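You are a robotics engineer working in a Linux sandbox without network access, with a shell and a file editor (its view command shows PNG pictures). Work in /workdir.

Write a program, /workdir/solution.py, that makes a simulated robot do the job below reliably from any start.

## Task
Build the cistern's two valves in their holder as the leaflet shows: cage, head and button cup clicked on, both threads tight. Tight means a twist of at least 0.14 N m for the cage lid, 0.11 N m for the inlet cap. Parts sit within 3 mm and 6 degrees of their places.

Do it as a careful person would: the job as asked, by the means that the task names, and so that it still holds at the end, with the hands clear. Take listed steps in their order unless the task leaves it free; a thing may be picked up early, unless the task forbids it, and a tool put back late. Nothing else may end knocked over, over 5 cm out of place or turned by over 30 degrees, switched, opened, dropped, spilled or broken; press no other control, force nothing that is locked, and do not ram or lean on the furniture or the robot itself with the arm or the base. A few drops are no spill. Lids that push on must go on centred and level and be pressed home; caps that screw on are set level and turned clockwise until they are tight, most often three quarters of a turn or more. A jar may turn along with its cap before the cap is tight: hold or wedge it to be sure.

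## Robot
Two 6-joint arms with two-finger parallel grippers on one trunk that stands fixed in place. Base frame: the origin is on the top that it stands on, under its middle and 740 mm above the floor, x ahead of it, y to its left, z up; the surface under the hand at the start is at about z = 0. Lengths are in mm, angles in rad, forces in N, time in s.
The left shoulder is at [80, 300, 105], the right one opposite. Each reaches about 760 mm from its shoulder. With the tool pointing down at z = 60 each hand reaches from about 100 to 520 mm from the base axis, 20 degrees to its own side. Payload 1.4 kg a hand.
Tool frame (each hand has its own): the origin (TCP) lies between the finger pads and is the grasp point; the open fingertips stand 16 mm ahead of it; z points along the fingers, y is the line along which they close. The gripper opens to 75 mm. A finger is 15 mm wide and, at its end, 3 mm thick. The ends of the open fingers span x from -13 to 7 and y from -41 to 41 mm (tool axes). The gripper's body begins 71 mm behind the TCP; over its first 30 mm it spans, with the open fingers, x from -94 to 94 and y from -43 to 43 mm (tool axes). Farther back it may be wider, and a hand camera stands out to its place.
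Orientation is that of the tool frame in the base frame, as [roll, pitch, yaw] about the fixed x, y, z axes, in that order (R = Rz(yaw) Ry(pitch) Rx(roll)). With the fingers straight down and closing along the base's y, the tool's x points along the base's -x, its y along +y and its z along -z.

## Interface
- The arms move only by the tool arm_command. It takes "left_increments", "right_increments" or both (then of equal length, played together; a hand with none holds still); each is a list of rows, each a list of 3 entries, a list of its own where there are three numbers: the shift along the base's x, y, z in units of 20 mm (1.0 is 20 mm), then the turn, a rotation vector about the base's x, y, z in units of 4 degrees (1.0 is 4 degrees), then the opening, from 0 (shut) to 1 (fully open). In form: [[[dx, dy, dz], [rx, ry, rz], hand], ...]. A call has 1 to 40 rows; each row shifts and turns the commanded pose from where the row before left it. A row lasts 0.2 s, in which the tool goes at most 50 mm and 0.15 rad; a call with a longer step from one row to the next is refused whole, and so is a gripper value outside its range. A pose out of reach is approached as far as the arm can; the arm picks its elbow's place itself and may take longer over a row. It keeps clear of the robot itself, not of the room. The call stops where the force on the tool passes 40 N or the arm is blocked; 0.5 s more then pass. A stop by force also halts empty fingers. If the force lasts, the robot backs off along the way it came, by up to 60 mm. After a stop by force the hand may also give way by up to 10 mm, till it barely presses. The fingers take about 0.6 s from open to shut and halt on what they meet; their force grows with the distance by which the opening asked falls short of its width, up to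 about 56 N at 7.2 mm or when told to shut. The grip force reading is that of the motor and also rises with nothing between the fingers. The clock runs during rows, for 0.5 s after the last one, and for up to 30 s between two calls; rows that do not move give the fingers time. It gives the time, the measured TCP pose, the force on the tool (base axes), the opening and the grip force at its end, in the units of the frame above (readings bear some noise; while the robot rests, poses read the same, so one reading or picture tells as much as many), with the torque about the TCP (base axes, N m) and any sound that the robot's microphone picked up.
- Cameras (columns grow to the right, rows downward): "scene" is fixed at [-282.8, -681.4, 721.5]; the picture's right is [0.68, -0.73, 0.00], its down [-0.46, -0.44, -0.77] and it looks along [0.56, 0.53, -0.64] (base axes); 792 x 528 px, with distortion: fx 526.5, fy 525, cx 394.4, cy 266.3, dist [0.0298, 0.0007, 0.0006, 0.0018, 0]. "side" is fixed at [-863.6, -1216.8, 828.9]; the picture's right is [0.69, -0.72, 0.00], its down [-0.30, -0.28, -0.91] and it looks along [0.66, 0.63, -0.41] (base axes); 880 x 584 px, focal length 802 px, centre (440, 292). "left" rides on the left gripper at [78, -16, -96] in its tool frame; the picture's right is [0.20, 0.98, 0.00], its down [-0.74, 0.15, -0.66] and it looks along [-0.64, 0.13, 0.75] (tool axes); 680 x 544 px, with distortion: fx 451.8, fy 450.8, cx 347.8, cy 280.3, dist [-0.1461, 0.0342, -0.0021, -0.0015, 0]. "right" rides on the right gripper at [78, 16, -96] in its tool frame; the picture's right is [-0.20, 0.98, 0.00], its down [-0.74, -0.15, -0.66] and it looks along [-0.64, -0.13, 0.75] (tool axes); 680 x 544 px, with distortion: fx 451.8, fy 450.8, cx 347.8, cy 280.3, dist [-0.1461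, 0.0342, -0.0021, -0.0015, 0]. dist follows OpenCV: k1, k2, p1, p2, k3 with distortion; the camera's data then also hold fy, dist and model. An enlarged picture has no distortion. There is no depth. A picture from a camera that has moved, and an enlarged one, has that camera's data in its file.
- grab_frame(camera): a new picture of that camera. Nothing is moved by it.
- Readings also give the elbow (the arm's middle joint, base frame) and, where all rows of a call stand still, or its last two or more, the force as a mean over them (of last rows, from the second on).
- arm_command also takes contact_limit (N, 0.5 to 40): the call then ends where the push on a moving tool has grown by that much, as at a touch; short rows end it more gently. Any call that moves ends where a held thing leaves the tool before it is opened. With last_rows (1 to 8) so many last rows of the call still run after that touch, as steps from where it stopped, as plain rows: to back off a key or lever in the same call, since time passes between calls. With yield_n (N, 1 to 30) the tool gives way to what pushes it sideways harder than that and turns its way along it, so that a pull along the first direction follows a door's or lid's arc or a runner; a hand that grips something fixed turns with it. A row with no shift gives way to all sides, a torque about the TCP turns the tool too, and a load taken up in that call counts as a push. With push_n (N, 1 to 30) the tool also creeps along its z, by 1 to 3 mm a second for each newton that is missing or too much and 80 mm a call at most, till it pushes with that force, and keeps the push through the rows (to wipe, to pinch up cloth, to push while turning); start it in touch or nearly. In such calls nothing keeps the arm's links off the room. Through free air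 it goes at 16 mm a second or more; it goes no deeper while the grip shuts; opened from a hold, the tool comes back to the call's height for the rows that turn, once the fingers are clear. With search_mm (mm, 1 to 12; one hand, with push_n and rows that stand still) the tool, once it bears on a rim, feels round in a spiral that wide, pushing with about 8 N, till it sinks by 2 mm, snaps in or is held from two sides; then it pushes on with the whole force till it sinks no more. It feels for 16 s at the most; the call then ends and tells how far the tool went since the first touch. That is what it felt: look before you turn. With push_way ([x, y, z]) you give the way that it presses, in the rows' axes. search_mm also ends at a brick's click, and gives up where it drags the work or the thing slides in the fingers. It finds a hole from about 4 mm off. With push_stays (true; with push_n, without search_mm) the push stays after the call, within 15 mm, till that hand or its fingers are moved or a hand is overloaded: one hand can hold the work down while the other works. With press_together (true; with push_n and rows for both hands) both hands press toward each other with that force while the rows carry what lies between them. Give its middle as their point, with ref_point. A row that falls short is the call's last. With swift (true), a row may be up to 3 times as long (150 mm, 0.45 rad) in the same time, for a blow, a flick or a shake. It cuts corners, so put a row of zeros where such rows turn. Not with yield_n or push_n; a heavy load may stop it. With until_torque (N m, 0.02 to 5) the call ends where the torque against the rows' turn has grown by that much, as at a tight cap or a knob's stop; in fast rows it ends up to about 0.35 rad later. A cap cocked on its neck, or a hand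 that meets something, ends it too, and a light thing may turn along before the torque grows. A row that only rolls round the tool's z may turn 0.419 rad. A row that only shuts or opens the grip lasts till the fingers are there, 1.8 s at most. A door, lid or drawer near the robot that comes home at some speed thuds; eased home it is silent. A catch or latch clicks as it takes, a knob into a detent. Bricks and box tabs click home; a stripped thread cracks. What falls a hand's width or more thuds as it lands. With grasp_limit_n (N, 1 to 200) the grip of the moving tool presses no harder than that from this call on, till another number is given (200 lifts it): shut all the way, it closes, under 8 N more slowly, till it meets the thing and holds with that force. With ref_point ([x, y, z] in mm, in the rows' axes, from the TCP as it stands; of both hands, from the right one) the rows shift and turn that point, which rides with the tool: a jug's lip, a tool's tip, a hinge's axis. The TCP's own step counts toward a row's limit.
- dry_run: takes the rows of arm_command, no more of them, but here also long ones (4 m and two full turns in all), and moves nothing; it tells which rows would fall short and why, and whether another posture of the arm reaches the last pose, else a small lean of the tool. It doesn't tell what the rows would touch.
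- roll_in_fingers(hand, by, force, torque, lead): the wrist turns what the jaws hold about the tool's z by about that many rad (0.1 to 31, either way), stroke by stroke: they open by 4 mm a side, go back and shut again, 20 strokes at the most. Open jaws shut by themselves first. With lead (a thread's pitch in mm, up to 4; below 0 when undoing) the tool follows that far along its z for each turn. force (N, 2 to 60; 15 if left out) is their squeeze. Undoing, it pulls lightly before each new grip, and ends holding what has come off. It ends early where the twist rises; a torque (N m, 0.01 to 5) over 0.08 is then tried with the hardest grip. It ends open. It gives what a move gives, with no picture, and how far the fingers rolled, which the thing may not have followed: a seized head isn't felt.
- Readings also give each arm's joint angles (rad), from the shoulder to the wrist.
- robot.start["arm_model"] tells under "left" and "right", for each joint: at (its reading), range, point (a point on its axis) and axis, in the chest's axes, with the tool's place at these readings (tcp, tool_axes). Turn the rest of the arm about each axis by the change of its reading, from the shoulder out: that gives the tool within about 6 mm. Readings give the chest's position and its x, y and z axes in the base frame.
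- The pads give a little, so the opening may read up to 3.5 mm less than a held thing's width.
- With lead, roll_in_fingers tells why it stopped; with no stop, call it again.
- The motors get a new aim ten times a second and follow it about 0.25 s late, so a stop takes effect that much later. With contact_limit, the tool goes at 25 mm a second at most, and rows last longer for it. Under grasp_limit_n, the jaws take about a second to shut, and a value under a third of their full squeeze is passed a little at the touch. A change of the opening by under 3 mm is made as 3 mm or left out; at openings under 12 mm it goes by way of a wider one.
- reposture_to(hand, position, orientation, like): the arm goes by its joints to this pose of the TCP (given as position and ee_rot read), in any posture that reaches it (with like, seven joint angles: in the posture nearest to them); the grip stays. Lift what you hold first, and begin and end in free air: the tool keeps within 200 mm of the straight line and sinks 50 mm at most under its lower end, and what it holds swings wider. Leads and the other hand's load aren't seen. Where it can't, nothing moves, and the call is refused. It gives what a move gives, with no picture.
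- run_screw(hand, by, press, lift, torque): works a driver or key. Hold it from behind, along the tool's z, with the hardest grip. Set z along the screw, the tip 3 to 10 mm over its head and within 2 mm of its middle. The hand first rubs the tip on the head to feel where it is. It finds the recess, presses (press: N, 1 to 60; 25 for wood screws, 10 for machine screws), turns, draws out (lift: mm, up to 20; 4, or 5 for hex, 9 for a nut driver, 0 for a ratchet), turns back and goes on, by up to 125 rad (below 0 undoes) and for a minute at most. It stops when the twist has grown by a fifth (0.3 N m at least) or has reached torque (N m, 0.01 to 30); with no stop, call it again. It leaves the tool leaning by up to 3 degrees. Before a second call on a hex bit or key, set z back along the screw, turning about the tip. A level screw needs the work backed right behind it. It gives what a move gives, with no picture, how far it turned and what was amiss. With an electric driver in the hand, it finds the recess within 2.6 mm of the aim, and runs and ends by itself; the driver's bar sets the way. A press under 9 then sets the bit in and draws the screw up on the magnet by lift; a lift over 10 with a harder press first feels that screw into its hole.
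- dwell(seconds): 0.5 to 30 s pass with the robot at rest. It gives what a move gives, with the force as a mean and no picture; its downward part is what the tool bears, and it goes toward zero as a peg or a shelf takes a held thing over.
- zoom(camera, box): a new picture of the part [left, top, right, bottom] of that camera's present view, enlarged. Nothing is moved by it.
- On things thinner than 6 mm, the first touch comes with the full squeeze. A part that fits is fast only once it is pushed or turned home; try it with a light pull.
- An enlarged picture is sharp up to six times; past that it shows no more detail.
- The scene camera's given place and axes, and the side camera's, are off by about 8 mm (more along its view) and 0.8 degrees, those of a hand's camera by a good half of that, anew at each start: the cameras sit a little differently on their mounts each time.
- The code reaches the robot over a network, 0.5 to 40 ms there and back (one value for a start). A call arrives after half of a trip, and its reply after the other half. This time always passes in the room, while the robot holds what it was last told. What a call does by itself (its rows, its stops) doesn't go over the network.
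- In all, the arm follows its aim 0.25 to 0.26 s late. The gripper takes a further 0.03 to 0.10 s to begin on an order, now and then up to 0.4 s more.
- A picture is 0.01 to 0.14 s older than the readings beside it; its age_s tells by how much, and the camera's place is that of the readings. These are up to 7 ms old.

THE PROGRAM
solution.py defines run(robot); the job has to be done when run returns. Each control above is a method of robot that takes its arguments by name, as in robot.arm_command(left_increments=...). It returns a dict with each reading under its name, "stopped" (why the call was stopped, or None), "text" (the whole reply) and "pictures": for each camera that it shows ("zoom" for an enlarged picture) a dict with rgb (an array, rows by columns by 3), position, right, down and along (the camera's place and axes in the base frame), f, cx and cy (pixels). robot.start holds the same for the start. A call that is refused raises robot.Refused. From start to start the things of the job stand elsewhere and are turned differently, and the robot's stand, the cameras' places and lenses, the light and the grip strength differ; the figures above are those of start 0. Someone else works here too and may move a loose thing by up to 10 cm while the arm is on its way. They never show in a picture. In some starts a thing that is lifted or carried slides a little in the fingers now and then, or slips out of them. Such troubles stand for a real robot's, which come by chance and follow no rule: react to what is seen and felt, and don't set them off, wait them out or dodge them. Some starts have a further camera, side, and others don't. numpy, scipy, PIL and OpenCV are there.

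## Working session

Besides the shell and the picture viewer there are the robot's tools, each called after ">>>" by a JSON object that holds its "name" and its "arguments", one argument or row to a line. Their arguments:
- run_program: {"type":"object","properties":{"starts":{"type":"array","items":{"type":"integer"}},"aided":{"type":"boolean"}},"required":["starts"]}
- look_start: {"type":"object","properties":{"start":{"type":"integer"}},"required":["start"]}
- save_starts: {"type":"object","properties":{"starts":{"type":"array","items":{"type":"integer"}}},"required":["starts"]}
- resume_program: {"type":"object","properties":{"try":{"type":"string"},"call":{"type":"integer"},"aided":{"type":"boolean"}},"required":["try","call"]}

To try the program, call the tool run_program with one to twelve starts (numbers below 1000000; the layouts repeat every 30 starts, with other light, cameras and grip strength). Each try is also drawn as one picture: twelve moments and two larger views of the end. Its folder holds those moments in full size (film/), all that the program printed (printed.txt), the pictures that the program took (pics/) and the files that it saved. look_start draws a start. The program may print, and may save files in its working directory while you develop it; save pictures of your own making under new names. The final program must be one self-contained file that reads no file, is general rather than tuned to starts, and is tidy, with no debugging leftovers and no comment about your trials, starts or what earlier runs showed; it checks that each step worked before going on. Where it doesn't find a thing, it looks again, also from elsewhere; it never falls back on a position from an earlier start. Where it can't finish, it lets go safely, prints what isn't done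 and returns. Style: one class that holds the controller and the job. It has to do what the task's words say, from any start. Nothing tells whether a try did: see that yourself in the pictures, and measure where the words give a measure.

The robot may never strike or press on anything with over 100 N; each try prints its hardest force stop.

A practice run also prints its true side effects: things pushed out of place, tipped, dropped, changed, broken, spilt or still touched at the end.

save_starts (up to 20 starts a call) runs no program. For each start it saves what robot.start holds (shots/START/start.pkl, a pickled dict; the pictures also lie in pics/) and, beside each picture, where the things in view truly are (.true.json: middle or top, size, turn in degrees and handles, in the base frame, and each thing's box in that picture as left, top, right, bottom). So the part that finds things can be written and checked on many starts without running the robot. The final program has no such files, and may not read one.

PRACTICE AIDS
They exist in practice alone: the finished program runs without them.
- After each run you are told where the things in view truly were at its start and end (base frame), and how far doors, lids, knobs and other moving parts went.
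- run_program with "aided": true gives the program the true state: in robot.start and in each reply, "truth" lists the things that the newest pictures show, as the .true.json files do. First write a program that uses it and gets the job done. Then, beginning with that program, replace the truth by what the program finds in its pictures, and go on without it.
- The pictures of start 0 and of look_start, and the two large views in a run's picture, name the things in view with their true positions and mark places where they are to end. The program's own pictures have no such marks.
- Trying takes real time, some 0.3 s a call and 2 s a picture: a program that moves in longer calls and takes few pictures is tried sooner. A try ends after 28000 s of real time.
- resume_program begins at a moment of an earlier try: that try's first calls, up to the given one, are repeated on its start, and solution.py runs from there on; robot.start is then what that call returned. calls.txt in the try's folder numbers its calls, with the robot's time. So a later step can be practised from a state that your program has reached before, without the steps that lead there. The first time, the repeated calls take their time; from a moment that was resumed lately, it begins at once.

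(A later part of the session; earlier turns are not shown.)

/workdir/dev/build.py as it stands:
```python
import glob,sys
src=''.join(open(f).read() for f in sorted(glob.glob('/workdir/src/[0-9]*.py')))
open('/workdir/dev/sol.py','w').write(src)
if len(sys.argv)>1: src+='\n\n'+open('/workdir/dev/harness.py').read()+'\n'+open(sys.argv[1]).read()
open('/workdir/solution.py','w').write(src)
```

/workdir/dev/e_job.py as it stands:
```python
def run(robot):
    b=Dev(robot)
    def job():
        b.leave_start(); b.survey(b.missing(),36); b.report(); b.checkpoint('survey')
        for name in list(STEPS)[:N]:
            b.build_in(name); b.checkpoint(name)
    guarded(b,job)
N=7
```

```bash
cd /workdir; cat src/2_shapes.py
```

```text
# ---------------------------------------------------------------- shape models

def circle(radius, z, y=0):
    angle = np.linspace(0, 2 * np.pi, int(radius * 4) + 8, endpoint=False)
    c, s = np.cos(angle), np.sin(angle)
    return np.c_[radius * c, radius * s + y, z + 0 * c, -s, c, 0 * c]


def line(a, b, trim=0):
    a, b = np.array(a, float), np.array(b, float)
    way = unit(b - a)
    along = np.arange(trim + .75, norm(b - a) - trim, 1.5)[:, None]
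    return np.c_[a + way * along, way + 0 * along]


def rectangle(half_x, half_y, z, y=0, trim=1):
    corners = np.array([(half_x, half_y, 0), (-half_x, half_y, 0), (-half_x, -half_y, 0), (half_x, -half_y, 0)])
    return [line(a + (0, y, z), b + (0, y, z), trim) for a, b in zip(corners, np.roll(corners, 1, 0))]


@lru_cache(None)
def shape(name):
    """A thing as tubes (z0, z1, inner and outer radius), boxes (middle, half size) and edges (point, tangent)."""
    tubes, boxes, edges, walls = [], [], [], []
    if name in PARTS:
        colour, profile = PARTS[name]
        sides = list(zip(profile, profile[1:] + profile[:1]))
        levels = sorted({z for _, z in profile})
        for z0, z1 in zip(levels, levels[1:]):
            radii = sorted(np.interp(z, *zip(*sorted([a[::-1], b[::-1]]))) for a, b in sides
                           if min(a[1], b[1]) <= z0 and max(a[1], b[1]) >= z1 for z in (z0, z1))
            tubes.append((z0, z1, radii[1], radii[-2]))
        edges = [circle(r, z) for r, z in profile if r]
        walls = [(a[0], z) for a, b in sides if a[0] == b[0] > 0 for z in np.arange(a[1] + .75, b[1], 1.5)]
        if name in PEGS:
            half = PEGS[name]
            boxes = [(0, 0, PEG_LENGTH / 2, half, half, PEG_LENGTH / 2)]
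            edges += rectangle(half, half, 0)
            edges += [line((x, y, 0), (x, y, PEG_LENGTH)) for x in (-half, half) for y in (-half, half)]
        height, radius = levels[-1], max(r for r, _ in profile)
    elif name == 'holder':
        colour, height, radius = 'wood', HOLDER_TOP, 150
        boxes = [(0, 2.8, height / 2, 55, 135, height / 2)]
        edges = rectangle(55, 135, height, 2.8, 7) + rectangle(55, 135, 0, 2.8, 7)
        for y, half, ring in ((FLUSH, 14, 29.3), (INLET, 8.5, 21.3)):
            edges += rectangle(half, half, height, y) + [circle(r, height + 2.9, y) for r in (ring, ring + 2.5)]
    elif name in BLOCKS:
        colour, height, radius = 'wood', 26, 50
        boxes = [(0, 0, 13, 35, 35, 13)]
        edges = rectangle(35, 35, 26, 0, 5) + rectangle(35, 35, 0, 0, 5) + rectangle(*[BLOCKS[name][0]] * 2, 26)
    else:
        colour, height, radius = 'white', LEAFLET_HEIGHT, LEAFLET_WIDTH / 2
        boxes = [(5, 0, height / 2, 5, radius, height / 2)]
        edges = [line((0, -radius, z), (0, radius, z)) for z in (0, height)]
    period = 0 if name in PARTS and name not in PEGS else 2 * np.pi if name == 'holder' else np.pi / 2
    return SimpleNamespace(colour=colour, height=height, radius=radius, period=period, edges=np.vstack(edges),
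                           tubes=np.reshape(tubes, (-1, 4)), boxes=np.reshape(boxes, (-1, 6)),
                           walls=np.reshape(walls, (-1, 2)), middle=np.array([0, 0, height / 2]))


def blocks_rays(name, start, end, shrink):
    """Which of the segments from start to end (in the thing's frame) pass through it."""
    model = shape(name)
    start, way = start[:, None], (end - start)[:, None] + 1e-9
    hit = np.zeros(len(start), bool)
    if len(model.tubes):
        z0, z1, inner, outer = model.tubes.T
        a, b = (z0 - start[..., 2]) / way[..., 2], (z1 - start[..., 2]) / way[..., 2]
        enter, leave = np.maximum(np.minimum(a, b), 0), np.minimum(np.maximum(a, b), 1)
        ww, sw, ss = ((u[..., :2] * v[..., :2]).sum(-1) for u, v in ((way, way), (start, way), (start, start)))
        near, first, last = (ss + t * (2 * sw + t * ww) for t in (np.clip(-sw / ww, enter, leave), enter, leave))
        hit |= ((enter < leave) & (near < (outer - shrink) ** 2)
                & (np.maximum(first, last) > (inner + shrink * (inner > 0)) ** 2)).any(1)
    if len(model.boxes):
        middle, half = (model.boxes[:, :3] - start) / way, (model.boxes[:, 3:] - shrink) / abs(way)
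        hit |= (np.maximum((middle - half).max(-1), 0) < np.minimum((middle + half).min(-1), 1)).any(1)
    return hit


def outline(name, eye, every=1):
    """Visible edge points seen from the eye, their normals across the view, and which of them are on the
    silhouette (there the normal points outward)."""
    model = shape(name)
    edges = [model.edges[::every]]
    radius, z = model.walls[::every].T
    seen = radius < np.hypot(eye[0], eye[1])
    for side in (-1, 1):
        angle = np.arctan2(eye[1], eye[0]) + side * np.arccos(radius[seen] / np.hypot(eye[0], eye[1]))
        edges.append(np.c_[radius[seen] * np.cos(angle), radius[seen] * np.sin(angle), z[seen],
                           np.tile([0, 0, 1], (seen.sum(), 1))])
    edges = np.vstack(edges)
    sight = unit(eye - edges[:, :3])
    seen = ~blocks_rays(name, edges[:, :3] + .8 * sight, eye, .3)
    points, normals, sight = edges[seen, :3], unit(np.cross(edges[seen, 3:], sight[seen])), sight[seen]
    beside = points + np.reshape([-.5, .5, -1.8, 1.8], (4, 1, 1)) * normals
    solid = blocks_rays(name, np.vstack(beside - 400 * sight), np.vstack(beside + 400 * sight), 0).reshape(4, -1)
    rim = solid[0] != solid[1]
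    keep = rim | solid.all(0)               # a crease right beside the silhouette cannot be told from it
    return points[keep], np.where(solid[1][:, None], -normals, normals)[keep], rim[keep]


@lru_cache(None)
def template(name, azimuth, polar):
    """Points just inside and just outside a thing's silhouette, for a direction of view given in degrees."""
    model = shape(name)
    sight = apply(turn('z', np.radians(azimuth)) @ turn('y', np.radians(polar)), (0, 0, 1))
    points, normals, rim = outline(name, model.middle + (350 + model.radius) * sight)
    inside = points[~rim] if model.colour != 'wood' else points[rim] * (.5, .5, 1)
    gap = 5 if model.colour == 'wood' else 2.2
    inside, outside = np.vstack([points[rim] - gap * normals[rim], inside[::3]]), points[rim] + gap * normals[rim]
    if model.colour == 'chrome':            # its sides mirror the table
        inside = inside[inside[:, 2] > model.height - 5]
    return np.array([p[np.linspace(0, len(p) - 1, 32).astype(int)] for p in (inside, outside)]).reshape(-1, 3)


@lru_cache(None)
def rests(name):
    """A thing's poses at rest on a level face, its middle over the origin."""
    model = shape(name)
    poses = {'upright': np.eye(4)}
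    if name in PARTS:
        rim = np.array([p for p in PARTS[name][1] + [(PEGS.get(name, 0), 0)] if p[0]], float)
        bottom, top, inner, outer = np.r_[model.tubes, [[0, PEG_LENGTH, 0, PEGS.get(name, 0) * 1.13]]].T
        centre = np.average((bottom + top) / 2, weights=(top - bottom) * (outer ** 2 - inner ** 2))
        tilts = np.radians(np.arange(30, 156))
        drop = (rim[:, :1] * np.sin(tilts) - (rim[:, 1:] - centre) * np.cos(tilts)).max(0)
        lows = sorted((i for i in range(1, len(tilts) - 1) if drop[i - 1] > drop[i] <= drop[i + 1]), key=lambda i: drop[i])
        states = dict(zip(('lying', 'leaning'), tilts[lows]))
        if name not in PEGS and not np.allclose(model.tubes[:, 2:], model.tubes[::-1, 2:]):
            states['upside down'] = np.pi
        for label, tilt in states.items():
            pose = turn('y', tilt) @ shift(-model.middle)
            poses[label] = shift(0, 0, -apply(pose, np.c_[rim[:, 0], 0 * rim[:, 0], rim[:, 1]])[:, 2].min()) @ pose
    return poses


# ---------------------------------------------------------------- pictures

@lru_cache(None)
def hue_tables():
    """For each hue, how well every pair of log ratios matches it; shine pales a colour, shade deepens it."""
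    grid = np.stack(np.meshgrid(*[np.arange(-128, 128) / 64] * 2, indexing='ij'), -1)
    plain, match = np.array(HUES['plain']), {}
    for name, hue in HUES.items():
        way = hue - plain + 1e-6
        low, high = {'table': (.8, 1.6), 'wood': (.65, 1.5)}.get(name, (.55, 1.6))
        along = np.clip((grid - plain) @ way / (way @ way), low, high)
        match[name] = 1 / (.03 + norm(grid - plain - along[..., None] * way)) ** 4
    return {name: (m / sum(match.values())).astype(np.float32) for name, m in match.items()}


def make_view(picture, table):
    """A picture freed of distortion, with its pixels' hues relative to the table's."""
    rgb, f, centre = picture['rgb'], picture['f'], np.array([picture['cx'], picture['cy']]) - .5
    if 'dist' in picture:
        lens = np.array([[f, 0, centre[0]], [0, picture['fy'], centre[1]], [0, 0, 1]])
        ideal = np.array([[f, 0, centre[0]], [0, f, centre[1]], [0, 0, 1]])
        maps = cv2.initUndistortRectifyMap(lens, np.array(picture['dist']), None, ideal, rgb.shape[1::-1], cv2.CV_32FC1)
        rgb = cv2.remap(rgb, *maps, cv2.INTER_CUBIC, borderMode=cv2.BORDER_REPLICATE)
    image = cv2.GaussianBlur(rgb.astype(np.float32), (0, 0), .8)
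    tone = cv2.transform(np.log(image + 6), np.float32([[1, -1, 0], [0, -1, 1], [1 / 3] * 3]))
    sample = tone[::6, ::6].reshape(-1, 3)
    sample = sample[norm(sample[:, :2] - table[:2]) < .15]
    for reach in (.12, .07):
        alike = sample[(norm(sample[:, :2] - table[:2]) < reach) & (abs(sample[:, 2] - table[2]) < .8)]
        if len(alike) > 600:
            table = np.median(alike, 0)
    tone -= np.float32(table)
    tone[..., 0] += .11 * np.minimum(tone[..., 2], 0) ** 2 - .03 * np.minimum(tone[..., 2], 0)   # shade takes the table's tint
    cell = np.clip(tone[..., :2] * 64 + 128.5, 0, 255).astype(np.uint16)
    u, _, v = np.linalg.svd(np.c_[picture['right'], picture['down'], picture['along']])
    pose = shift(picture['position'])
    pose[:3, :3] = u @ v
    return SimpleNamespace(image=image, f=f, centre=centre, pose=pose, table=table, colours={},
                           hue=cell[..., 0] * 256 + cell[..., 1], light=tone[..., 2].copy(),
                           fingers=np.zeros(rgb.shape[:2], bool), tool=None, arm=np.zeros((0, 4)))


def colour_map(view, colour):
    """For each pixel, how surely it has that colour."""
    if colour not in view.colours:
        match = hue_tables()['plain' if colour in BRIGHTNESS else colour].ravel()[view.hue]
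        if colour in BRIGHTNESS:
            low, high = BRIGHTNESS[colour]
            match *= np.clip((view.light - low) / .2 + .5, .35, 1) * np.clip((high - view.light) / .2 + .5, 0, 1)
        view.colours[colour] = match
    return view.colours[colour]


def project(view, points):
    """Pixels of points given in the camera's frame."""
    return points[..., :2] / np.maximum(points[..., 2:], 1) * view.f + view.centre


def pixels_at(image, uv, outside):
    x, y = np.moveaxis((uv + .5).astype(np.int32), -1, 0)
    rows, columns = image.shape
    within = (x > 2) & (y > 2) & (x < columns - 3) & (y < rows - 3)
    return np.where(within, image[y * within, x * within], outside)


def find_edges(view, uv, across, reach, colour=None, rim=None):
    """Distance along 'across' from each pixel to the likeliest edge within reach, and that edge's strength.
    On a silhouette, edges with the colour inside and not outside are preferred."""
    steps = np.arange(-reach - 1.5, reach + 1.6, .5)
    spots = (uv[:, None] + across[:, None] * steps[:, None]).astype(np.float32)
    along = (across[:, None, ::-1] * (1.5, -1.5)).astype(np.float32)
    strip = sum(cv2.remap(view.image, spots + k * along, None, cv2.INTER_LINEAR, borderMode=cv2.BORDER_REPLICATE)
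                for k in (-1, 0, 1)) / 3
    slope, steps = norm(strip[:, 4:] - strip[:, :-4]) / 2, steps[3:-3]
    peak = (slope[:, 1:-1] >= slope[:, :-2]) & (slope[:, 1:-1] > slope[:, 2:])
    score = np.sqrt(slope[:, 1:-1]) * peak * np.exp(-(steps / reach) ** 2)
    if colour is not None:
        inner, outer = (pixels_at(colour_map(view, colour), spots[:, 3:-3] + k * across[:, None], .5) for k in (-2, 2))
        score *= np.where(rim[:, None], (.2 + inner) * (1.3 - outer), 1)
    best, rows = score.argmax(1), np.arange(len(uv))
    a, b, c = (slope[rows, best + k] for k in range(3))
    found = score.max(1) > 0
    return (steps[best] + .25 * (a - c) / np.minimum(a - 2 * b + c, -1e-6)) * found, b * found


def edge_slopes(view, points, normals):
    """For edge points in the camera's frame: their pixels, the picture's direction across each edge, and how many
    pixels it moves that way for each mm that the point moves."""
    uv = project(view, points)
    normals = unit(normals - unit(points) * (normals * unit(points)).sum(1)[:, None])
    across = unit(normals[:, :2])
    return uv, across, np.c_[across, -(across * points[:, :2]).sum(1) / points[:, 2]] * view.f / points[:, 2:]


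def finger_corners(opening):
    return np.array([[[(front, side * (opening / 2 + inner), z), (front, side * (opening / 2 + outer), z),
                       (back, side * (opening / 2 + outer), z), (back, side * (opening / 2 + inner), z)]
                      for z, front, back, inner, outer in FINGER] for side in (-1, 1)])


def finger_mask(view, tool, opening):
    """The pixels that the fingers cover; 'tool' is the tool's pose in the camera's frame."""
    mask = np.zeros(view.hue.shape, np.uint8)
    for finger in project(view, apply(tool, finger_corners(opening))):
        for a, b in zip(finger, finger[1:]):
            cv2.fillConvexPoly(mask, np.int32(cv2.convexHull(np.float32(np.r_[a, b])) * 16), 1, shift=4)
    return mask


def fit_fingers(view, tool, opening):
    """Corrects the tool's pose in the camera's frame from the fingers' silhouettes; also gives their match."""
    edges = np.vstack([line(a, b) for finger in finger_corners(opening)
                       for a, b in [*zip(finger[:-1].reshape(-1, 3), finger[1:].reshape(-1, 3)),
                                    *zip(finger[0], np.roll(finger[0], 1, 0))]])
    dark = colour_map(view, 'chrome')

    def silhouette(pose):
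        points = apply(pose, edges[:, :3])
        uv, across, slope = edge_slopes(view, points, np.cross(edges[:, 3:] @ pose[:3, :3].T, points))
        mask = finger_mask(view, pose, opening)
        out = pixels_at(mask, uv - 2 * across, 1) - pixels_at(mask, uv + 2 * across, 1).astype(float)
        keep = (out != 0) & (uv[:, 1] < BODY_ROW)
        return points[keep], uv[keep], (across * out[:, None])[keep], (slope * out[:, None])[keep]

    def refine(pose):
        for reach in (12, 9, 6, 4, 3, 2, 2):
            points, uv, across, slope = silhouette(pose)
            offset, strength = find_edges(view, uv, across, reach)
            weight = np.minimum(strength / 10, 1) / (1 + (offset / (.3 * reach)) ** 2)
            jacobian, prior = np.c_[np.cross(points, slope), slope], np.array([3e5] * 3 + [1.] * 3)
            away = change(np.eye(4), pose @ inverse(tool))
            pose = twist(np.linalg.solve(jacobian.T * weight @ jacobian + np.diag(prior),
                                         jacobian.T * weight @ offset - prior * away)) @ pose
        return pose, np.mean((abs(offset) < .7) & (strength > 3))

    def align(pose):
        points, uv, across, _ = (a[::3] for a in silhouette(pose))
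        moves = np.mgrid[-12:12.1:.6, -12:12.1:.6].reshape(2, -1).T
        moved = uv + moves[:, None] * view.f / points[:, 2:]
        score = (pixels_at(dark, moved - 4 * across, 0) - pixels_at(dark, moved + 4 * across, 0)).mean(1)
        return shift(*moves[score.argmax()], 0) @ pose

    return max((refine(align(shift(0, 0, z) @ tool)) for z in range(-20, 21, 4)), key=lambda fit: fit[1])


def behind_spheres(eyes, points, spheres):
    """For each eye and point: is one of the spheres (middle, radius) between them?"""
    sight, middles = points - eyes[..., None, :], spheres[:, :3] - eyes[..., None, :]
    along = unit(sight) @ np.swapaxes(middles, -1, -2)
    return ((along > 0) & (along < norm(sight)[..., None])
            & (norm(middles)[..., None, :] ** 2 - along ** 2 < (spheres[:, 3] + 1.5) ** 2)).any(-1)


def hidden(view, points, others):
    """Which points (base frame) lie outside the picture, or behind the fingers, the other arm or other things."""
    uv = project(view, apply(inverse(view.pose), points))
    fingers = pixels_at(view.fingers.view(np.uint8), uv, 2)
    out = (fingers == 2) | (fingers == 1) & (apply(inverse(view.tool), points)[:, 0] < FINGER[0, 1] + 1)
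    eye = view.pose[:3, 3]
    start = points + 1.5 * unit(eye - points)
    for other in others:
        back = inverse(other.pose)
        out |= blocks_rays(other.name, apply(back, start), apply(back, eye), -.3)
    return out | behind_spheres(eye, points, view.arm)


def in_line(view, name, pose, things):
    """The things that may stand between the camera and that thing."""
    def cone(n, p):
        way = apply(p, shape(n).middle) - view.pose[:3, 3]
        size = np.hypot(shape(n).radius, shape(n).height / 2)
        return unit(way), np.arcsin(min(1, size / norm(way))), norm(way), size
    way, spread, far, size = cone(name, pose)
    cones = [(thing, *cone(thing.name, thing.pose)) for thing in things if thing.name != name]
    return [t for t, w, s, f, z in cones if np.arccos(min(1, w @ way)) < spread + s and f - z < far + size]


def fit_shape(view, name, pose, frame, sigma, others, slack=2.5, squash=np.eye(4)):
    """Fits a thing's edges to the picture, from a pose that is right to within the slack. The thing may leave that
    pose by about sigma: turns and shifts along the axes of 'frame'. Gives the pose, how well it matches and what the
    picture alone tells about it, or None where too little of it shows."""
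    model, camera, prior, e = shape(name), inverse(view.pose) @ squash, pose, np.zeros(6)
    others = in_line(view, name, pose, others)
    pixel = norm(apply(camera @ pose, model.middle)) / view.f
    stiffness, colour = 1 / np.square(sigma), model.colour if model.colour != 'chrome' else None
    for i, r in enumerate(r for r in (25, 18, 13, 9, 6, 4, 3, 2, 2) if r <= max(9, 1.2 * slack / pixel)):
        if i % 2 == 0:
            points, normals, rim = outline(name, apply(inverse(pose), view.pose[:3, 3]), int(2.5 * pixel + .5) or 1)
            seen = ~hidden(view, apply(pose, points), others)
            share = seen.mean() if len(seen) else 0
            points, normals, rim = points[seen], normals[seen], rim[seen]
            if rim.sum() < 12:
                return None
        relative = camera @ pose
        uv, across, slope = edge_slopes(view, apply(relative, points), normals @ relative[:3, :3].T)
        offset, strength = find_edges(view, uv, across, r, colour, rim)
        weight = np.minimum(strength / 10, 1) ** 2 / (1 + (offset / (.45 * r)) ** 2) ** 2
        weight *= np.where(rim | (r < 4.5) | (colour is None), 1, .2)
        slope = slope @ relative[:3, :3]
        jacobian = np.c_[np.cross(points, slope), slope]
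        information, pull = jacobian.T * weight @ jacobian, jacobian.T * weight @ offset
        carry, measured = adjoint(inverse(pose) @ frame), pose
        e = e + np.linalg.solve(carry.T @ information @ carry / r + np.diag(stiffness), carry.T @ pull / r - stiffness * e)
        pose = frame @ twist(e) @ inverse(frame) @ prior
    sharp = np.minimum(strength / 4, 1) * np.exp(-(offset / max(1.3, .45 / pixel)) ** 2)
    inner, outer = (pixels_at(colour_map(view, model.colour), uv + k * across / pixel, .5) for k in (-1.5, 1.5))
    filled = inner[points[:, 2] > model.height - 3] if model.colour == 'chrome' else inner[rim]
    around = pixels_at(colour_map(view, 'table'), uv + 3 * across / pixel, .5)
    return SimpleNamespace(name=name, pose=pose, share=share, strain=norm(e / sigma), uv=uv, free=around[rim].mean(),
                           rim=sharp[rim].mean(), creases=sharp[~rim].sum() / max(1, (~rim).sum()),
                           filled=filled.sum() / max(1, len(filled)), spilled=outer[rim].mean(),
                           relative=inverse(view.pose) @ measured, information=information, pull=pull)


def rank_poses(view, name, poses, match):
    """How well each pose's silhouette covers the matching pixels; unknown pixels are NaN in 'match'."""
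    model, eye = shape(name), view.pose[:3, 3]
    sight = unit(((eye - apply(poses, model.middle))[:, None] @ poses[:, :3, :3])[:, 0])
    azimuth, polar = np.arctan2(sight[:, 1], sight[:, 0]), np.arccos(sight[:, 2])
    if name in PARTS:
        poses, azimuth = poses @ turn('z', azimuth), 0 * azimuth
    keys, index = np.unique(np.rint(np.degrees(azimuth) / 30 % 12) * 100 + np.degrees(polar) // 8, return_inverse=True)
    templates = np.float32([template(name, key // 100 * 30, key % 100 * 8 + 4) for key in keys])
    relative, scores = np.float32(inverse(view.pose) @ poses), []
    for i in range(0, len(poses), 2000):
        batch = relative[i:i + 2000]
        points = templates[index[i:i + 2000]] @ np.swapaxes(batch[:, :3, :3], 1, 2) + batch[:, None, :3, 3]
        values = pixels_at(match, project(view, points), np.nan).reshape(len(batch), 2, -1)
        known = (values == values).sum(2)
        mean = np.nansum(values, 2) / (known + 3)
        scores.append((mean[:, 0] - mean[:, 1]) * (known.min(1) >= 13))
    return np.concatenate(scores)
```

```bash
cd /workdir; cat src/3_more.py; cat dev/replay.py dev/mv.py dev/t41.py | head -90
```

```text
def quality(fit):
    """How well a fit matches, from 0 to 1."""
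    colour = fit.filled * (1 - .6 * fit.spilled)
    return (.6 * fit.rim + .4 * fit.creases) * min(1, .4 + colour) * min(1, 1.3 - .1 * fit.strain)


def best_fit(fit_from, view, pose, across, along=()):
    """The fit from a pose or, unless that is sure, the best from starts beside it: by so many mm across the view and
    along the thing's axis."""
    fit = fit_from(pose)
    if quality(fit) < SURE if fit else len(along):
        moves = [side * r * way for r in across for way in view.pose[:3, :2].T for side in (-1, 1)]
        moves += [r * pose[:3, 2] for r in along]
        fit = max(filter(None, [fit, *(fit_from(shift(move) @ pose) for move in moves)]), key=quality, default=None)
    return fit


def best_spin(fit_from, fit):
    """The best fit of a part with a square peg, from starts that are turned about its axis."""
    turned = [fit_from(fit.pose @ turn('z', angle)) for angle in np.radians([0, 22, 45, -22])]
    return max(filter(None, [fit, *turned]), key=lambda f: f.rim + f.creases)


def coverage(cameras, points):
    """How well each pose of a hand's camera shows each point on the table, past the shut fingers."""
    x, y, z = np.moveaxis(apply(np.float32(inverse(cameras)), points).astype(np.float32), -1, 0)
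    far = np.sqrt(x * x + y * y + z * z)
    within = (abs(x) < .65 * z) & (y > -.52 * z) & (y < .3 * z) & (abs(x) > (y + .25 * z) * .6)
    return within * np.clip((540 - far) / 160, 0, 1) * np.clip(cameras[:, 2, 3:] / far * 5 - 2, 0, 1)


# ---------------------------------------------------------------- room to move

@lru_cache(None)
def hand_spheres(hand):
    """Spheres that cover a shut gripper: middle (tool frame), radius, how many times the fingertips' room they need,
    and their share of the opening."""
    spheres = [(-82, side * 14, -56, 13, 3, side / 2) for side in (-1, 1)]
    for z in (13, 8.5, 3, -4, -12, -22, -34, -47):
        front, back, inner, outer = (np.interp(-z, -FINGER[:, 0], FINGER[:, k]) for k in range(1, 5))
        radius = (outer - inner) / 2
        spheres += [(x, side * (inner + radius), z, radius + .2, 1 - min(z, 0) / 25, side / 2) for side in (-1, 1)
                    for x in np.linspace(back + radius, front - radius, int((front - back) / (2 * radius + 2.5)) + 2)]
    spheres += [(x, y, -79, 20, 3, 0) for x in (-80, -57, -34, -12) for y in (-30, -10, 10, 30)]
    side = 16 if hand == 'right' else -16
    spheres += [(x, side, -112 + (x + 15) / 6, 12, 3, 0) for x in (10, 30, 50)] + [(80, side, -99, 20, 3, 0)]
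    return np.array(spheres + [(-TCP_OFFSET, 0, z, 33, 4, 0) for z in (-105, -135)])


# The same for the frames at the shoulder, the elbow and the wrist's first joint.
ARM_SPHERES = [np.array([(0, 0, z, 45, 5, 0) for z in (130, 175, 220, 264)]),
               np.array([(-58 * (1 - u), 0, 14 + 238 * u, 42, 5, 0) for u in np.linspace(0, 1, 7)]),
               np.array([(0, 0, 35, 42, 5, 0), (0, 0, WRIST, 42, 5, 0), (-52, 0, WRIST, 38, 5, 0)])]


@lru_cache(None)
def drums(name):
    """A round part as a few full cylinders: bottom, top and radius."""
    rows = [[0, PEG_LENGTH, PEGS[name] * 1.41]] if name in PEGS else []
    for bottom, top, _, radius in shape(name).tubes:
        if rows and abs(radius - rows[-1][2]) < 2.5:
            rows[-1][1:] = top, max(radius, rows[-1][2])
        else:
            rows.append([bottom, top, radius])
    return rows


@lru_cache(None)
def part_spheres(name):
    spheres = []
    for bottom, top, radius in drums(name):
        size = min(radius, max((top - bottom) / 2, 7), 14)
        ring = circle(radius - size, 0)[:, :2] if radius > size + 2 else np.zeros((1, 2))
        levels = np.linspace(bottom + size, top - size, int((top - bottom) / size)) if top - bottom > 2.2 * size else [
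            (bottom + top) / 2]
        spheres += [(*p, z, size * 1.15, 1, 0) for p in ring[::len(ring) // 8 + 1] for z in levels]
    return np.array(spheres)


def solid(pose, half_x, half_y, bottom, top, radius=0):
    """A box along the pose's z axis, grown sideways by a radius; with no width it is a cylinder."""
    return pose @ shift(0, 0, (bottom + top) / 2), (half_x, half_y, (top - bottom) / 2, radius)


def solids_of(name, pose):
    if name in GASKETS:
        middle, width = grip_spans(name, 5)[1]
        return [solid(pose @ shift(p[:3]), 0, 0, 0, shape(name).height, width / 2) for p in circle(middle, 0)[::5]]
    if name in PARTS:
        return [solid(pose, 0, 0, *drum) for drum in drums(name)]
    return [solid(pose @ shift(x, y, 0), half_x, half_y, z - half_z, z + half_z)
            for x, y, z, half_x, half_y, half_z in shape(name).boxes]


# The arms' feet and the pole between them.
STAND = [solid(shift(-5, 0, 0), 0, 0, 0, 110, 55), solid(shift(-5, 0, 60) @ turn('y', -.32), 0, 0, 0, 600, 42),
         solid(shift(-100, 0, 0), 0, 0, 560, 760, 110), solid(shift(-400, 0, 0), 150, 1200, 0, 900),
         *[solid(shift(base), *size) for base in ARM_BASE.values() for size in ((0, 0, 0, 150, 48), (36, 102, 0, 5))]]


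def pack(solids):
    poses, sizes = (np.array(column, np.float32) for column in zip(*solids))
    return poses[:, :3, 3], poses[:, :3, :3], sizes, np.hypot(norm(sizes[:, :2]) + sizes[:, 3], sizes[:, 2])


def sphere_gaps(centres, radii, room, horizon=35, table=True):
    """For each sphere, its distance from the table or the nearest of the packed solids, up to the horizon."""
    middles, axes, sizes, reach = room
    flat, radii = centres.reshape(-1, 3).astype(np.float32), np.broadcast_to(radii, centres.shape[:-1]).ravel()
    squared = (flat ** 2).sum(1)[:, None] - 2 * flat @ middles.T + (middles ** 2).sum(1)
    i, j = np.nonzero(squared < (reach + np.float32(radii + horizon)[:, None]) ** 2)
    x, y, z = (abs(np.einsum('nk,nkl->nl', flat[i] - middles[j], axes[j])) - sizes[j, :3]).T

    def combined(a, b):
        return np.hypot(np.maximum(a, 0), np.maximum(b, 0)) + np.minimum(np.maximum(a, b), 0)

    distance = flat[:, 2] + (0 if table else 1000)
    np.minimum.at(distance, i, combined(combined(x, y) - sizes[j, 3], z))
    return np.minimum(distance - radii, horizon).reshape(centres.shape[:-1])


def travel_distance(a, b):
    """About how far, in mm, the hand's farthest corner goes between two postures (joints, and perhaps opening)."""
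    return norm((a - b) * (450, 450, 400, 270, 200, 130, .5)[:np.shape(a)[-1]])


def find_path(gap, start, goal, margin, rng):
    """Postures from start to goal whose straight links keep the margin, or less near cramped ends; None if none is
    found. Two trees grow towards each other, and the path is then shortened."""
    ends = gap(np.array([start, goal])) - 1

    def reach(a, b):
        qs = np.linspace(a, b, int(travel_distance(a, b) / 12) + 2)
        near = [end + .12 * travel_distance(qs, q) for end, q in zip(ends, (start, goal))]
        blocked = np.flatnonzero(gap(qs) < np.minimum(np.minimum(*near), margin))
        return (qs[max(blocked[0] - 2, 0)], False) if len(blocked) else (b, True)

    def grow(tree, target):
        branch = min(tree, key=lambda path: travel_distance(path[-1], target))
        tip, arrived = reach(branch[-1], target)
        if arrived or travel_distance(tip, branch[-1]) > 15:
            tree.append(branch + [tip])
        return tree[-1], arrived

    if reach(start, goal)[1]:
        return [start, goal]
    trees = [[start]], [[goal]]
    for i in range(300):
        target = start + rng.uniform() * (goal - start)
        target[:6] = np.clip(rng.normal(target[:6], min(.25 + i / 100, .9)), JOINT_MIN + .08, JOINT_MAX - .08)
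        own, _ = grow(trees[i % 2], target)
        other, met = grow(trees[1 - i % 2], own[-1])
        if met:
            path = (own + other[-2::-1])[::-1 if i % 2 else 1]
            break
    else:
        return None
    for _ in range(12):
        i, j = sorted(rng.choice(len(path) - 1, 2, replace=False))
        a, b = (path[k] + rng.uniform() * (path[k + 1] - path[k]) for k in (i, j))
        if reach(a, b)[1]:
            path[i + 1:j + 1] = [a, b]
    short = [0]
    while short[-1] < len(path) - 1:
        short.append(next(k for k in range(len(path) - 1, short[-1], -1)
                          if k == short[-1] + 1 or reach(path[short[-1]], path[k])[1]))
    return [path[k] for k in short]


# ---------------------------------------------------------------- ways to hold a part

SPINS = np.radians(np.arange(0, 360, 15))
LIFT, ABOVE = 45, 25        # a part is lifted this far, and carried to this far above where it meets its place
RELEASE = 11                # the fingers open by this much to let go


def clockwise_room(free):
    """For each spin, how many steps of SPINS it can be turned clockwise through free ones (8 at most)."""
    return np.cumprod([np.roll(free, k, -1) for k in range(1, 9)], 0).sum(0)


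def grip_spans(name, height):
    """Where the fingers can close on a part at that height: middle and width, across its axis."""
    inner, outer = next((inner, outer) for _, top, inner, outer in shape(name).tubes if height < top)
    return [(side * (inner + outer) / 2, outer - inner) for side in (-1, 1)] if name in GASKETS else [(0, 2 * outer)]


def pad_point(name):
    """Where a part's axis passes between the fingers: low parts are taken with the very tips."""
    tall = shape(name).height > 35.5 and name != 'inlet head'
    return np.array((2.5, 0, 12.3) if name in GASKETS else (-1, 0, 7) if name in PEGS else (-2, 0, 4) if tall else (1, 0, 10))


@lru_cache(None)
def grasps(name):
    """The kinds of hold on a part: the tool's poses in its frame for all spins about its axis, and a cost for each."""
    kinds = []
    for rank, height in enumerate(STEPS[name].holds):
        for tilt in np.radians([-120, -105, -90, -75, -60, -45, -30, -15, 0, 15, 25, 35, 45, 55, 65, 75, 90, 105, 120]):
            for middle, width in grip_spans(name, height):
                tools = turn('z', SPINS) @ shift(0, middle, height) @ leaning(0, tilt) @ shift(-pad_point(name))
                kinds.append((tools, [width], .3 * rank + .6 * (abs(tilt) - .25) ** 2 + .8 * (tilt < 0)))
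    return SimpleNamespace(**dict(zip(('tools', 'width', 'cost'), map(np.array, zip(*kinds)))))


import json, glob, pickle, re, time, sys, os
from sol import *
import sol
from mont import mont
np.set_printoptions(precision=2,suppress=True,linewidth=200)
def pic(f):
    p=json.load(open(f[:-3]+'json')); p['rgb']=cv2.imread(f)[:,:,::-1].copy(); return p
def rundir(run): return glob.glob(f'/workdir/runs/{run}*')[0]
class Replay:
    def __init__(s,run):
        s.dir=rundir(run); s.log=pickle.load(open(s.dir+'/log.pkl','rb'))
        s.start={**s.log[0]['r'],'pictures':{h:pic(f'{s.dir}/pics/000_{h}.png') for h in HANDS if os.path.exists(f'{s.dir}/pics/000_{h}.png')}}
        s.shots=[l for l in s.log if l['control'] in('grab_frame','zoom')]; s.byn={l['n']:l for l in s.log}
        fs=sorted([f for f in glob.glob(s.dir+'/pics/*.png') if '/000_' not in f],key=lambda f:int(f.split('/')[-1].split('_')[0]))
        for l,f in zip(s.shots[::-1],fs[::-1]): l['file']=f
    def reply(s,l):
        k='zoom' if l['control']=='zoom' else l['args']['camera']
        return {**l['r'],'pictures':{k:pic(l['file'])}}
    def grab_frame(s,camera,box=None): return s.reply(s.cur)
    zoom=grab_frame
def show(v,name,f,size=300,scale=None):
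    c=f.uv.mean(0); half=max(np.ptp(f.uv,axis=0).max()*.62,25); k=size/2/half
    M=np.float32([[k,0,size/2-k*c[0]],[0,k,size/2-k*c[1]]]); im=np.uint8(np.clip(cv2.warpAffine(v.image,M,(size,size),flags=cv2.INTER_CUBIC),0,255))
    for x,y in (f.uv-c)*k+size/2: cv2.circle(im,(int(x*16),int(y*16)),12,(255,0,255),-1,cv2.LINE_AA,4)
    cv2.putText(im,'%s q%.2f r%.2f c%.2f'%(name.split()[-1],quality(f),f.rim,f.creases),(2,size-22),0,.45,(255,255,0)); cv2.putText(im,'f%.2f s%.2f fr%.2f sh%.2f st%.1f'%(f.filled,f.spilled,f.free,f.share,f.strain),(2,size-6),0,.45,(255,255,0))
    return im
def load(run,tag):
    b=ValveBuilder.__new__(ValveBuilder); b.__dict__.update(pickle.load(open(rundir(run)+f'/ck_{tag}.pkl','rb'))); b.robot=Replay(run); return b
def view_of(b,n):
    l=b.robot.cur=b.robot.byn[n]; h=l['args']['camera']; b.reading.update(l['r']); b.watching[h]=None; b.play={k:np.zeros(6) for k in HANDS}
    if l['control']=='zoom': b.zoom_box=lambda *a:None
    return b.take_view(h,None if l['control']=='grab_frame' else 0)
def at(run,n,R=None):
    "the state just before picture call n, and that view"
    b=ValveBuilder.__new__(ValveBuilder); b.__dict__.update(pickle.load(open(rundir(run)+f'/st/{n-1}.pkl','rb'))); b.robot=R or Replay(run); b.glimpses=[]
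    if not hasattr(b,'tables'): b.tables={h:[np.array(TABLE_HUE)] for h in HANDS}
    l=b.robot.cur=b.robot.byn[n]; b.zoom_box=lambda *a:None
    return b,b.take_view(l['args']['camera'],None if l['control']=='grab_frame' else 0)
import sys; from mont import *
run=sys.argv[1]; run=glob.glob(f'/workdir/runs/{run}*')[0] if '/' not in run else run
a,b=(int(sys.argv[2]),int(sys.argv[3])) if len(sys.argv)>3 else (0,9999)
fs=[f for f in sorted(glob.glob(run+'/v/*.jpg')) if a<=int(f.split('/')[-1][:4])<=b]
if len(sys.argv)>4: fs=[f for f in fs if f.endswith(tuple(x+'.jpg' for x in sys.argv[4].split(',')))]
n=len(fs); cols=2 if n<=4 else 3 if n<=9 else 4 if n<=16 else 6 if n<=36 else 8; w=min(680,1640//cols)
mont([cv2.imread(f)[:480,:,::-1] for f in fs],[f.split('/')[-1][:-4] for f in fs],cols,w,w*480//680); print(n)
from replay import *
def state(run,n):
    b=ValveBuilder.__new__(ValveBuilder); b.__dict__.update(pickle.load(open(rundir(run)+f'/st/{n}.pkl','rb'))); b.trace=print; return b
if __name__=='__main__':
    for n in (29,31,33,36,185,192):
        b=state('041_start4',n)
        for h in HANDS:
            q=b.posture(h); fr=links(h,q)
            m,t,_=b.spheres(h,q[None],[b.width(h)]); g=sphere_gaps(m,t[:,3],b.room(h),100)[0]
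            print(n,h,q,'elbow',fr[1][:3,3].round(),'wrist',fr[2][:3,3].round(),fr[3][:3,3].round(),'tcp',fr[4][:3,3].round(),'gap %.0f'%g.min(),m[0,g.argmin()].round())
    print(b.known['holder'].pose[:3,3],b.known['height ring'].pose[:3,3])
```

```bash
cd /workdir; for s in 0 3 4 7 8; do echo "== $s"; awk '/plan flush seal/{f=1} f{print} /CHECKPOINT flush seal/{exit}' runs/044_start$s/out.txt | cut -c1-130 | head -42; done | head -190
```

```text
== 0
241 plan flush seal cost 2.4 right h12 t45 open 43 rest None
248 gripped 13.20 18.60 9.30
250  held r 0.86 dg 0.3d 0.7 
256  held r 0.83 lz 0.76 dg 0.5d 0.3 off 0.5d -2.0 1.3 127.6
260  held r 0.86 lz 0.81 dg 0.3d 0.8 off 0.5d -0.8 -0.2 105.4
261   lower 0 [ -0.4   0.3 100.9] 13.50
262   lower 0 [ 0.2  1.7 98.9] 14.80
263   lower 0 [ 1.7  0.6 98.6] 14.80
264   lower 4 [-0.7  1.1 97.3] 14.80
272   lower 0 [ 1.   0.5 93.1] 24.00
273   lower 4 [-0.3  0.2 92.4] 24.00
274   lower 8 [-1.6  0.3 91. ] 24.00
275   lower 12 [-2.9  0.3 89.7] 24.00
276   lower 16 [-2.8 -0.6 87.7] 24.00
277   lower 15.01 [-2.  -0.4 73.4] 24.00
278   lower 15.34 [-2.3 -0.8 57.7] 24.00
279   lower 14.99 [-2.2 -1.1 44. ] 24.00
280   lower 15.66 [-2.3 -1.3 29.3] 24.00
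281   lower 15.82 [-2.4 -1.3 14. ] 24.00
282   lower 15.65 [-2.6 -1.3 -0.9] 24.00
283   press 20.22 -5.66 [-0.1  0.3 19.6]
284   press 24.22 -11.60 [ 0.3  0.4 22.6]
286 down 2.42 0.00
290 check 0.82 0.86
290   off deg[-0.2 -0.3  0. ] mm[ 0.2 -1.2 -0.5]
290 CHECKPOINT flush seal t318 c35
== 3
230 plan flush seal cost 6.0 left h12 t35 open 43 rest (array([510.,  80.]), array([0., 0., 1.]))
241 gripped 16.90 18.60 9.20
243  held l 0.81 dg 0.9d 1.1 
248  held l 0.79 dg 0.3d 0.3 
256 plan flush seal cost 2.5 right h12 t45 open 43 rest None
265 gripped 16.90 18.60 18.30
267  held r 0.81 dg 0.5d 1.5 
270  held r 0.84 lz 0.78 dg 0.5d 1.1 off 0.4d -0.9 0.4 125.3
274  held r 0.84 lz 0.81 dg 0.1d 1.2 off 0.3d 1.0 -0.5 105.2
275   lower 0 [  0.5  -0.  102.1] 16.90
276   lower 0 [ 1.  -1.4 99.5] 17.80
277   lower 0 [ 1.3 -0.9 99.2] 17.80
278   lower 4 [-1.  -1.1 97. ] 17.80
279   lower 0 [-0.1 -0.5 97.8] 18.00
280   lower 4 [-0.7 -0.6 96.3] 18.00
287   lower 0 [ 4.4 -1.2 78.4] 24.00
288   lower 0.00 [ 4.8 -1.9 78. ] 24.00
289   lower 4.00 [ 0.4 -1.4 78.5] 24.00
290   lower 8.00 [-0.3 -1.7 76.7] 24.00
291   lower 7.13 [ 4.4 -1.3 75.2] 24.20
292   lower 11.13 [ 2.9 -1.  74.8] 24.00
293   lower 15.13 [ 2.  -1.3 74.1] 24.00
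294   lower 19.13 [-6.2 -1.  56. ] 24.20
295   lower 10.10 [-5.7 -0.1 33.1] 24.20
296   lower 6.16 [-4.  -1.6 23.2] 24.20
297   lower 8.68 [-4.5 -0.8  5.3] 24.20
298   lower 7.23 [-4.1 -1.7  0. ] 24.00
299   press 12.74 -1.25 [-1.1 -0.5 11.5]
300   press 16.74 -2.29 [-0.4  1.2 18.1]
302 down 2.59 0.00
306 check 0.83 0.79
306   off deg[-0.  -0.3 -0. ] mm[ 0.6 -0.4 -0.4]
306 CHECKPOINT flush seal t429 c68
== 4
192 plan flush seal cost 2.5 left h12 t45 open 43 rest None
203 gripped 16.80 18.60 15.70
205  held l 0.85 dg 0.6d 0.6 
208  held l 0.84 rz 0.79 dg 0.7d 1.4 off 0.6d -0.0 -0.5 127.7
211  held l 0.83 rz 0.82 dg 0.3d 0.7 off 0.5d -0.1 -0.5 106.3
212   lower 0 [ -0.6   0.3 100.8] 16.80
213   lower 0 [ 0.7 -0.3 98.7] 16.80
214   lower 0 [ 3.1 -0.6 98.9] 16.80
215   lower 4 [ 0.1 -1.5 97.6] 18.00
222   lower 0 [ 7.5  1.2 89.6] 24.00
223 down 90.04 0.00
227 check 0.84 0.87
227   off deg[-0.1 -0.8  0. ] mm[ 0.4  0.2 89.2]
227 SETBACK flush seal it is not right down
227 plan flush seal cost 1.4 left h12 t55 open 43 rest None
235 gripped 18.30 18.60 11.10
243   lower 0 [ 7.4  1.5 90.3] 23.40
244 down 92.45 0.00
248 check 0.84 0.85
248   off deg[-0.3 -0.6 -0. ] mm[ 0.4  0.3 89.1]
248 SETBACK flush seal it is not right down
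248 plan flush seal cost 1.9 left h12 t55 open 43 rest None
254 gripped 18.30 18.60 13.50
259   lower 0 [ 6.3 -2.1 90.3] 23.40
260 down 91.61 0.00
264 check 0.82 0.84
264   off deg[ 0.6 -1.9  0. ] mm[ 0.9  0.8 88.7]
264 SETBACK flush seal it is not right down
264 plan flush seal cost 1.6 left h12 t55 open 43 rest None
272 gripped 18.30 18.60 12.80
277   lower 0 [ 6.9 -1.1 89.2] 23.40
278 down 89.79 0.00
282 check 0.84 0.85
282   off deg[-0.1 -0.5 -0. ] mm[ 0.4  0.2 89. ]
282 SETBACK flush seal it is not right down
282 plan flush seal cost 1.8 left h12 t55 open 43 rest None
289 gripped 18.30 18.60 12.90
294   lower 0 [ 5.6 -2.4 90. ] 23.40
295 down 91.08 0.00
299 check 0.84 0.84
299   off deg[ 1.  -1.2 -0. ] mm[ 0.5  0.4 88.7]
299 SETBACK flush seal it is not right down
== 7
236 plan flush seal cost 5.6 left h12 t35 open 43 rest (array([270., -60.]), array([0., 0., 1.]))
250 gripped 12.80 18.60 12.50
252  held l 0.82 dg 0.3d 1.3 
257  held l 0.81 dg 0.5d 0.2 
262 plan flush seal cost 2.3 right h12 t45 open 43 rest None
276 gripped 12.50 18.60 15.90
278  held r 0.73 dg 0.5d 1.0 
281  held r 0.81 lz 0.75 dg 0.5d 0.2 off 0.9d -0.6 -2.6 127.5
285  held r 0.82 lz 0.72 dg 0.3d 0.3 off 0.4d -0.2 -0.3 105.9
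286   lower 0 [  0.5  -0.5 102.3] 12.30
287   lower 0 [  3.1   0.2 100.5] 11.90
288   lower 0 [  3.8   0.4 100.6] 11.90
289   lower 4 [  1.4   0.3 100.2] 11.90
290   lower 8 [ 0.8 -1.  98.1] 13.60
291   lower 0 [  4.6   1.2 100.8] 11.90
292   lower 4 [  1.   -0.8 100. ] 11.90
293   lower 8 [ 0.9 -1.4 98.7] 12.10
298   lower 0 [  0.4  -1.9 101.1] 11.70
299   lower 0 [  2.7   0.7 100.3] 11.70
300   lower 4 [ 0.9 -0.7 99.3] 11.70
301   lower 8 [ 1.  -0.6 98.8] 12.30
304   lower 0 [  1.8  -0.5 101.1] 11.90
305   lower 0 [  3.    1.2 100.5] 11.90
306   lower 4 [ 0.9 -0.1 99.7] 12.30
307   lower 8 [ 0.4 -1.1 98.6] 12.30
311   lower 0 [  0.8   1.  100.8] 11.90
312   lower 0 [  1.5   0.6 100.3] 11.90
313   lower 4 [-3.8 -2.1 97.5] 12.10
314   lower 0 [ 1.3  0.7 99.6] 11.90
315   lower 4 [-3.8 -2.8 96.7] 11.90
317 TEXT stopped in row 3 (right hand): the force on the tool passed its limit at 40 N (the readings are from after the stop); the
318 SETBACK flush seal stopped in row 3 (right hand): the force on the tool passed its limit at 40 N (the readings are from after 
322 check 0.22 0.39
330 check 0.20 0.36
330 SETBACK flush seal it is not on its place
350 SETBACK flush seal it is nowhere to be seen
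370 SETBACK flush seal it is nowhere to be seen
390 SETBACK flush seal it is nowhere to be seen
390 Setback('flush seal')
== 8
341 plan flush seal cost 2.9 right h12 t45 open 43 rest None
350 gripped 11.60 18.60 18.00
352  held r 0.79 dg 0.7d 0.9 
355  held r 0.80 lz 0.76 dg 0.4d 0.6 off 0.4d -2.7 -2.8 128.0
359  held r 0.80 lz 0.79 dg 0.3d 0.1 off 0.1d 0.1 -1.2 105.2
364  held r 0.76 lz 0.77 dg 0.1d 0.1 off 0.2d 0.4 -0.3 105.2
365   lower 0 [ 0.2  0.1 99.7] 11.60
366   lower 0 [ 1.5  1.4 97.6] 11.60
367   lower 0 [ 0.5  1.  97. ] 12.00
368   lower 4 [-0.8  0.5 96.5] 12.00
375   lower 0 [ 4.3  4.7 80.1] 23.60
376 down 80.94 0.00
380 check 0.81 0.83
380   off deg[1.9 1.5 0. ] mm[ 0.2  0.3 80.2]
380 SETBACK flush seal it is not right down
380 plan flush seal cost 2.8 right h12 t45 open 43 rest None
387 gripped 17.60 18.60 11.30
392   lower 0 [-4.4  6.9 80.6] 23.60
393 down 81.69 0.00
397 check 0.78 0.82
397   off deg[ 0.8 -1.5  0. ] mm[ 0.6  0.1 80. ]
397 SETBACK flush seal it is not right down
397 plan flush seal cost 2.8 right h12 t45 open 43 rest None
403 gripped 18.00 18.60 11.40
407   lower 0 [-5.2  7.2 80.5] 24.00
408 down 83.07 0.00
412 check 0.79 0.81
412   off deg[ 1.  -2.6 -0. ] mm[ 0.6  0.3 79.8]
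412 SETBACK flush seal it is not right down
412 plan flush seal cost 3.2 right h12 t45 open 43 rest None
418 gripped 17.60 18.60 10.50
422   lower 0 [-5.5  6.9 80.7] 24.00
423 down 81.37 0.00
427 check 0.78 0.82
427   off deg[ 0.8 -1.6 -0. ] mm[ 0.4  0.3 79.6]
427 SETBACK flush seal it is not right down
427 plan flush seal cost 3.0 right h12 t45 open 43 rest None
433 gripped 18.00 18.60 10.60
438   lower 0 [-3.4  6.3 80.2] 24.00
439 down 81.14 0.00
443 check 0.78 0.82
443   off deg[ 0.8 -2.   0. ] mm[ 0.3  0.3 79.5]
```

```bash
cd /workdir/dev; export OMP_NUM_THREADS=1; python build.py e_job.py; awk '/plan inlet riser/{f=1} f{print} /CHECKPOINT inlet riser/{exit}' ../runs/044_start8/out.txt | grep -v lower | cut -c1-130 | head -50; python mv.py 044_start8 100 125
```

```text
71 plan inlet riser cost 6.1 right h70 t120 open 50 rest (array([182., 192.]), array([ 0.7,  0.7, -0.1]))
80 gripped 24.80 26.20 37.30
82  held r 0.70 dg 2.2d 1.0 
88  held r 0.64 dg 0.2d 0.2 
93 plan inlet riser cost 2.7 left h138 t90 open 45 rest None
102 gripped 20.00 21.00 36.60
104  held l 0.91 dg 0.2d 0.5 
108  held l 0.79 rz 0.80 dg 2.4d 1.5 off 1.2d 0.3 0.5 51.0
114  held l 0.80 rz 0.80 dg 0.6d 0.3 off 0.5d 2.2 -0.9 34.3
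121  held l 0.80 rz 0.79 dg 0.2d 0.4 off 0.2d 1.3 -1.7 36.0
125  held l 0.82 rz 0.80 dg 0.0d 0.1 off 0.3d 1.2 -1.0 35.5
133  held l 0.82 rz 0.81 dg 0.3d 0.5 off 0.4d 1.9 -1.1 29.4
141  held l 0.82 rz 0.81 dg 0.7d 1.6 off 0.2d 1.8 -1.0 29.4
149  held l 0.83 rz 0.82 dg 0.6d 1.4 off 0.3d 2.0 -0.8 28.9
159  held l 0.78 rz 0.81 dg 2.9d 5.5 off 0.3d 2.1 -1.3 38.3
167  held l 0.78 rz 0.81 dg 1.0d 0.1 off 0.2d 2.0 -0.7 34.0
171  held l 0.82 rz 0.81 dg 0.1d 0.2 off 0.2d 1.3 -0.8 34.8
179  held l 0.82 rz 0.81 dg 0.3d 0.2 off 0.2d 1.5 -2.0 36.1
187  held l 0.86 rz 0.82 dg 0.6d 1.0 off 0.2d 0.6 -2.4 30.7
195  held l 0.88 rz 0.81 dg 0.8d 1.9 off 0.3d 1.0 -1.4 29.7
203  held l 0.88 rz 0.82 dg 0.7d 2.0 off 0.4d 1.3 -0.7 29.0
207 SETBACK inlet riser it does not go on
210  held l 0.83 dg 3.0d 7.6 
216  held l 0.80 rz 0.80 dg 0.2d 0.3 off 2.8d -0.6 4.1 35.6
224  held l 0.83 rz 0.77 dg 0.7d 0.5 off 0.8d 1.1 0.5 31.6
231  held l 0.83 rz 0.79 dg 0.4d 0.1 off 0.1d 1.6 -1.1 35.8
234  held l 0.85 rz 0.78 dg 0.3d 0.4 off 0.2d 0.7 -0.8 36.3
242  held l 0.87 rz 0.76 dg 1.2d 0.6 off 0.4d 1.9 -1.3 29.5
250  held l 0.77 rz 0.78 dg 1.2d 1.6 off 0.3d 0.7 -1.7 29.8
258  held l 0.79 rz 0.80 dg 0.8d 0.9 off 1.3d 0.5 1.6 19.6
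261   press 4.50 -2.75 [-0.6 -0.1  6.1]
262 TEXT stopped in row 3 (left hand): the arm was blocked; the commanded pose is now the measured one
265 down 1.24 0.00
269 check 0.49 0.85
269   off deg[0.1 0.6 0. ] mm[-1.2  0.1  0.8]
269 CHECKPOINT inlet riser t278 c28
10
```

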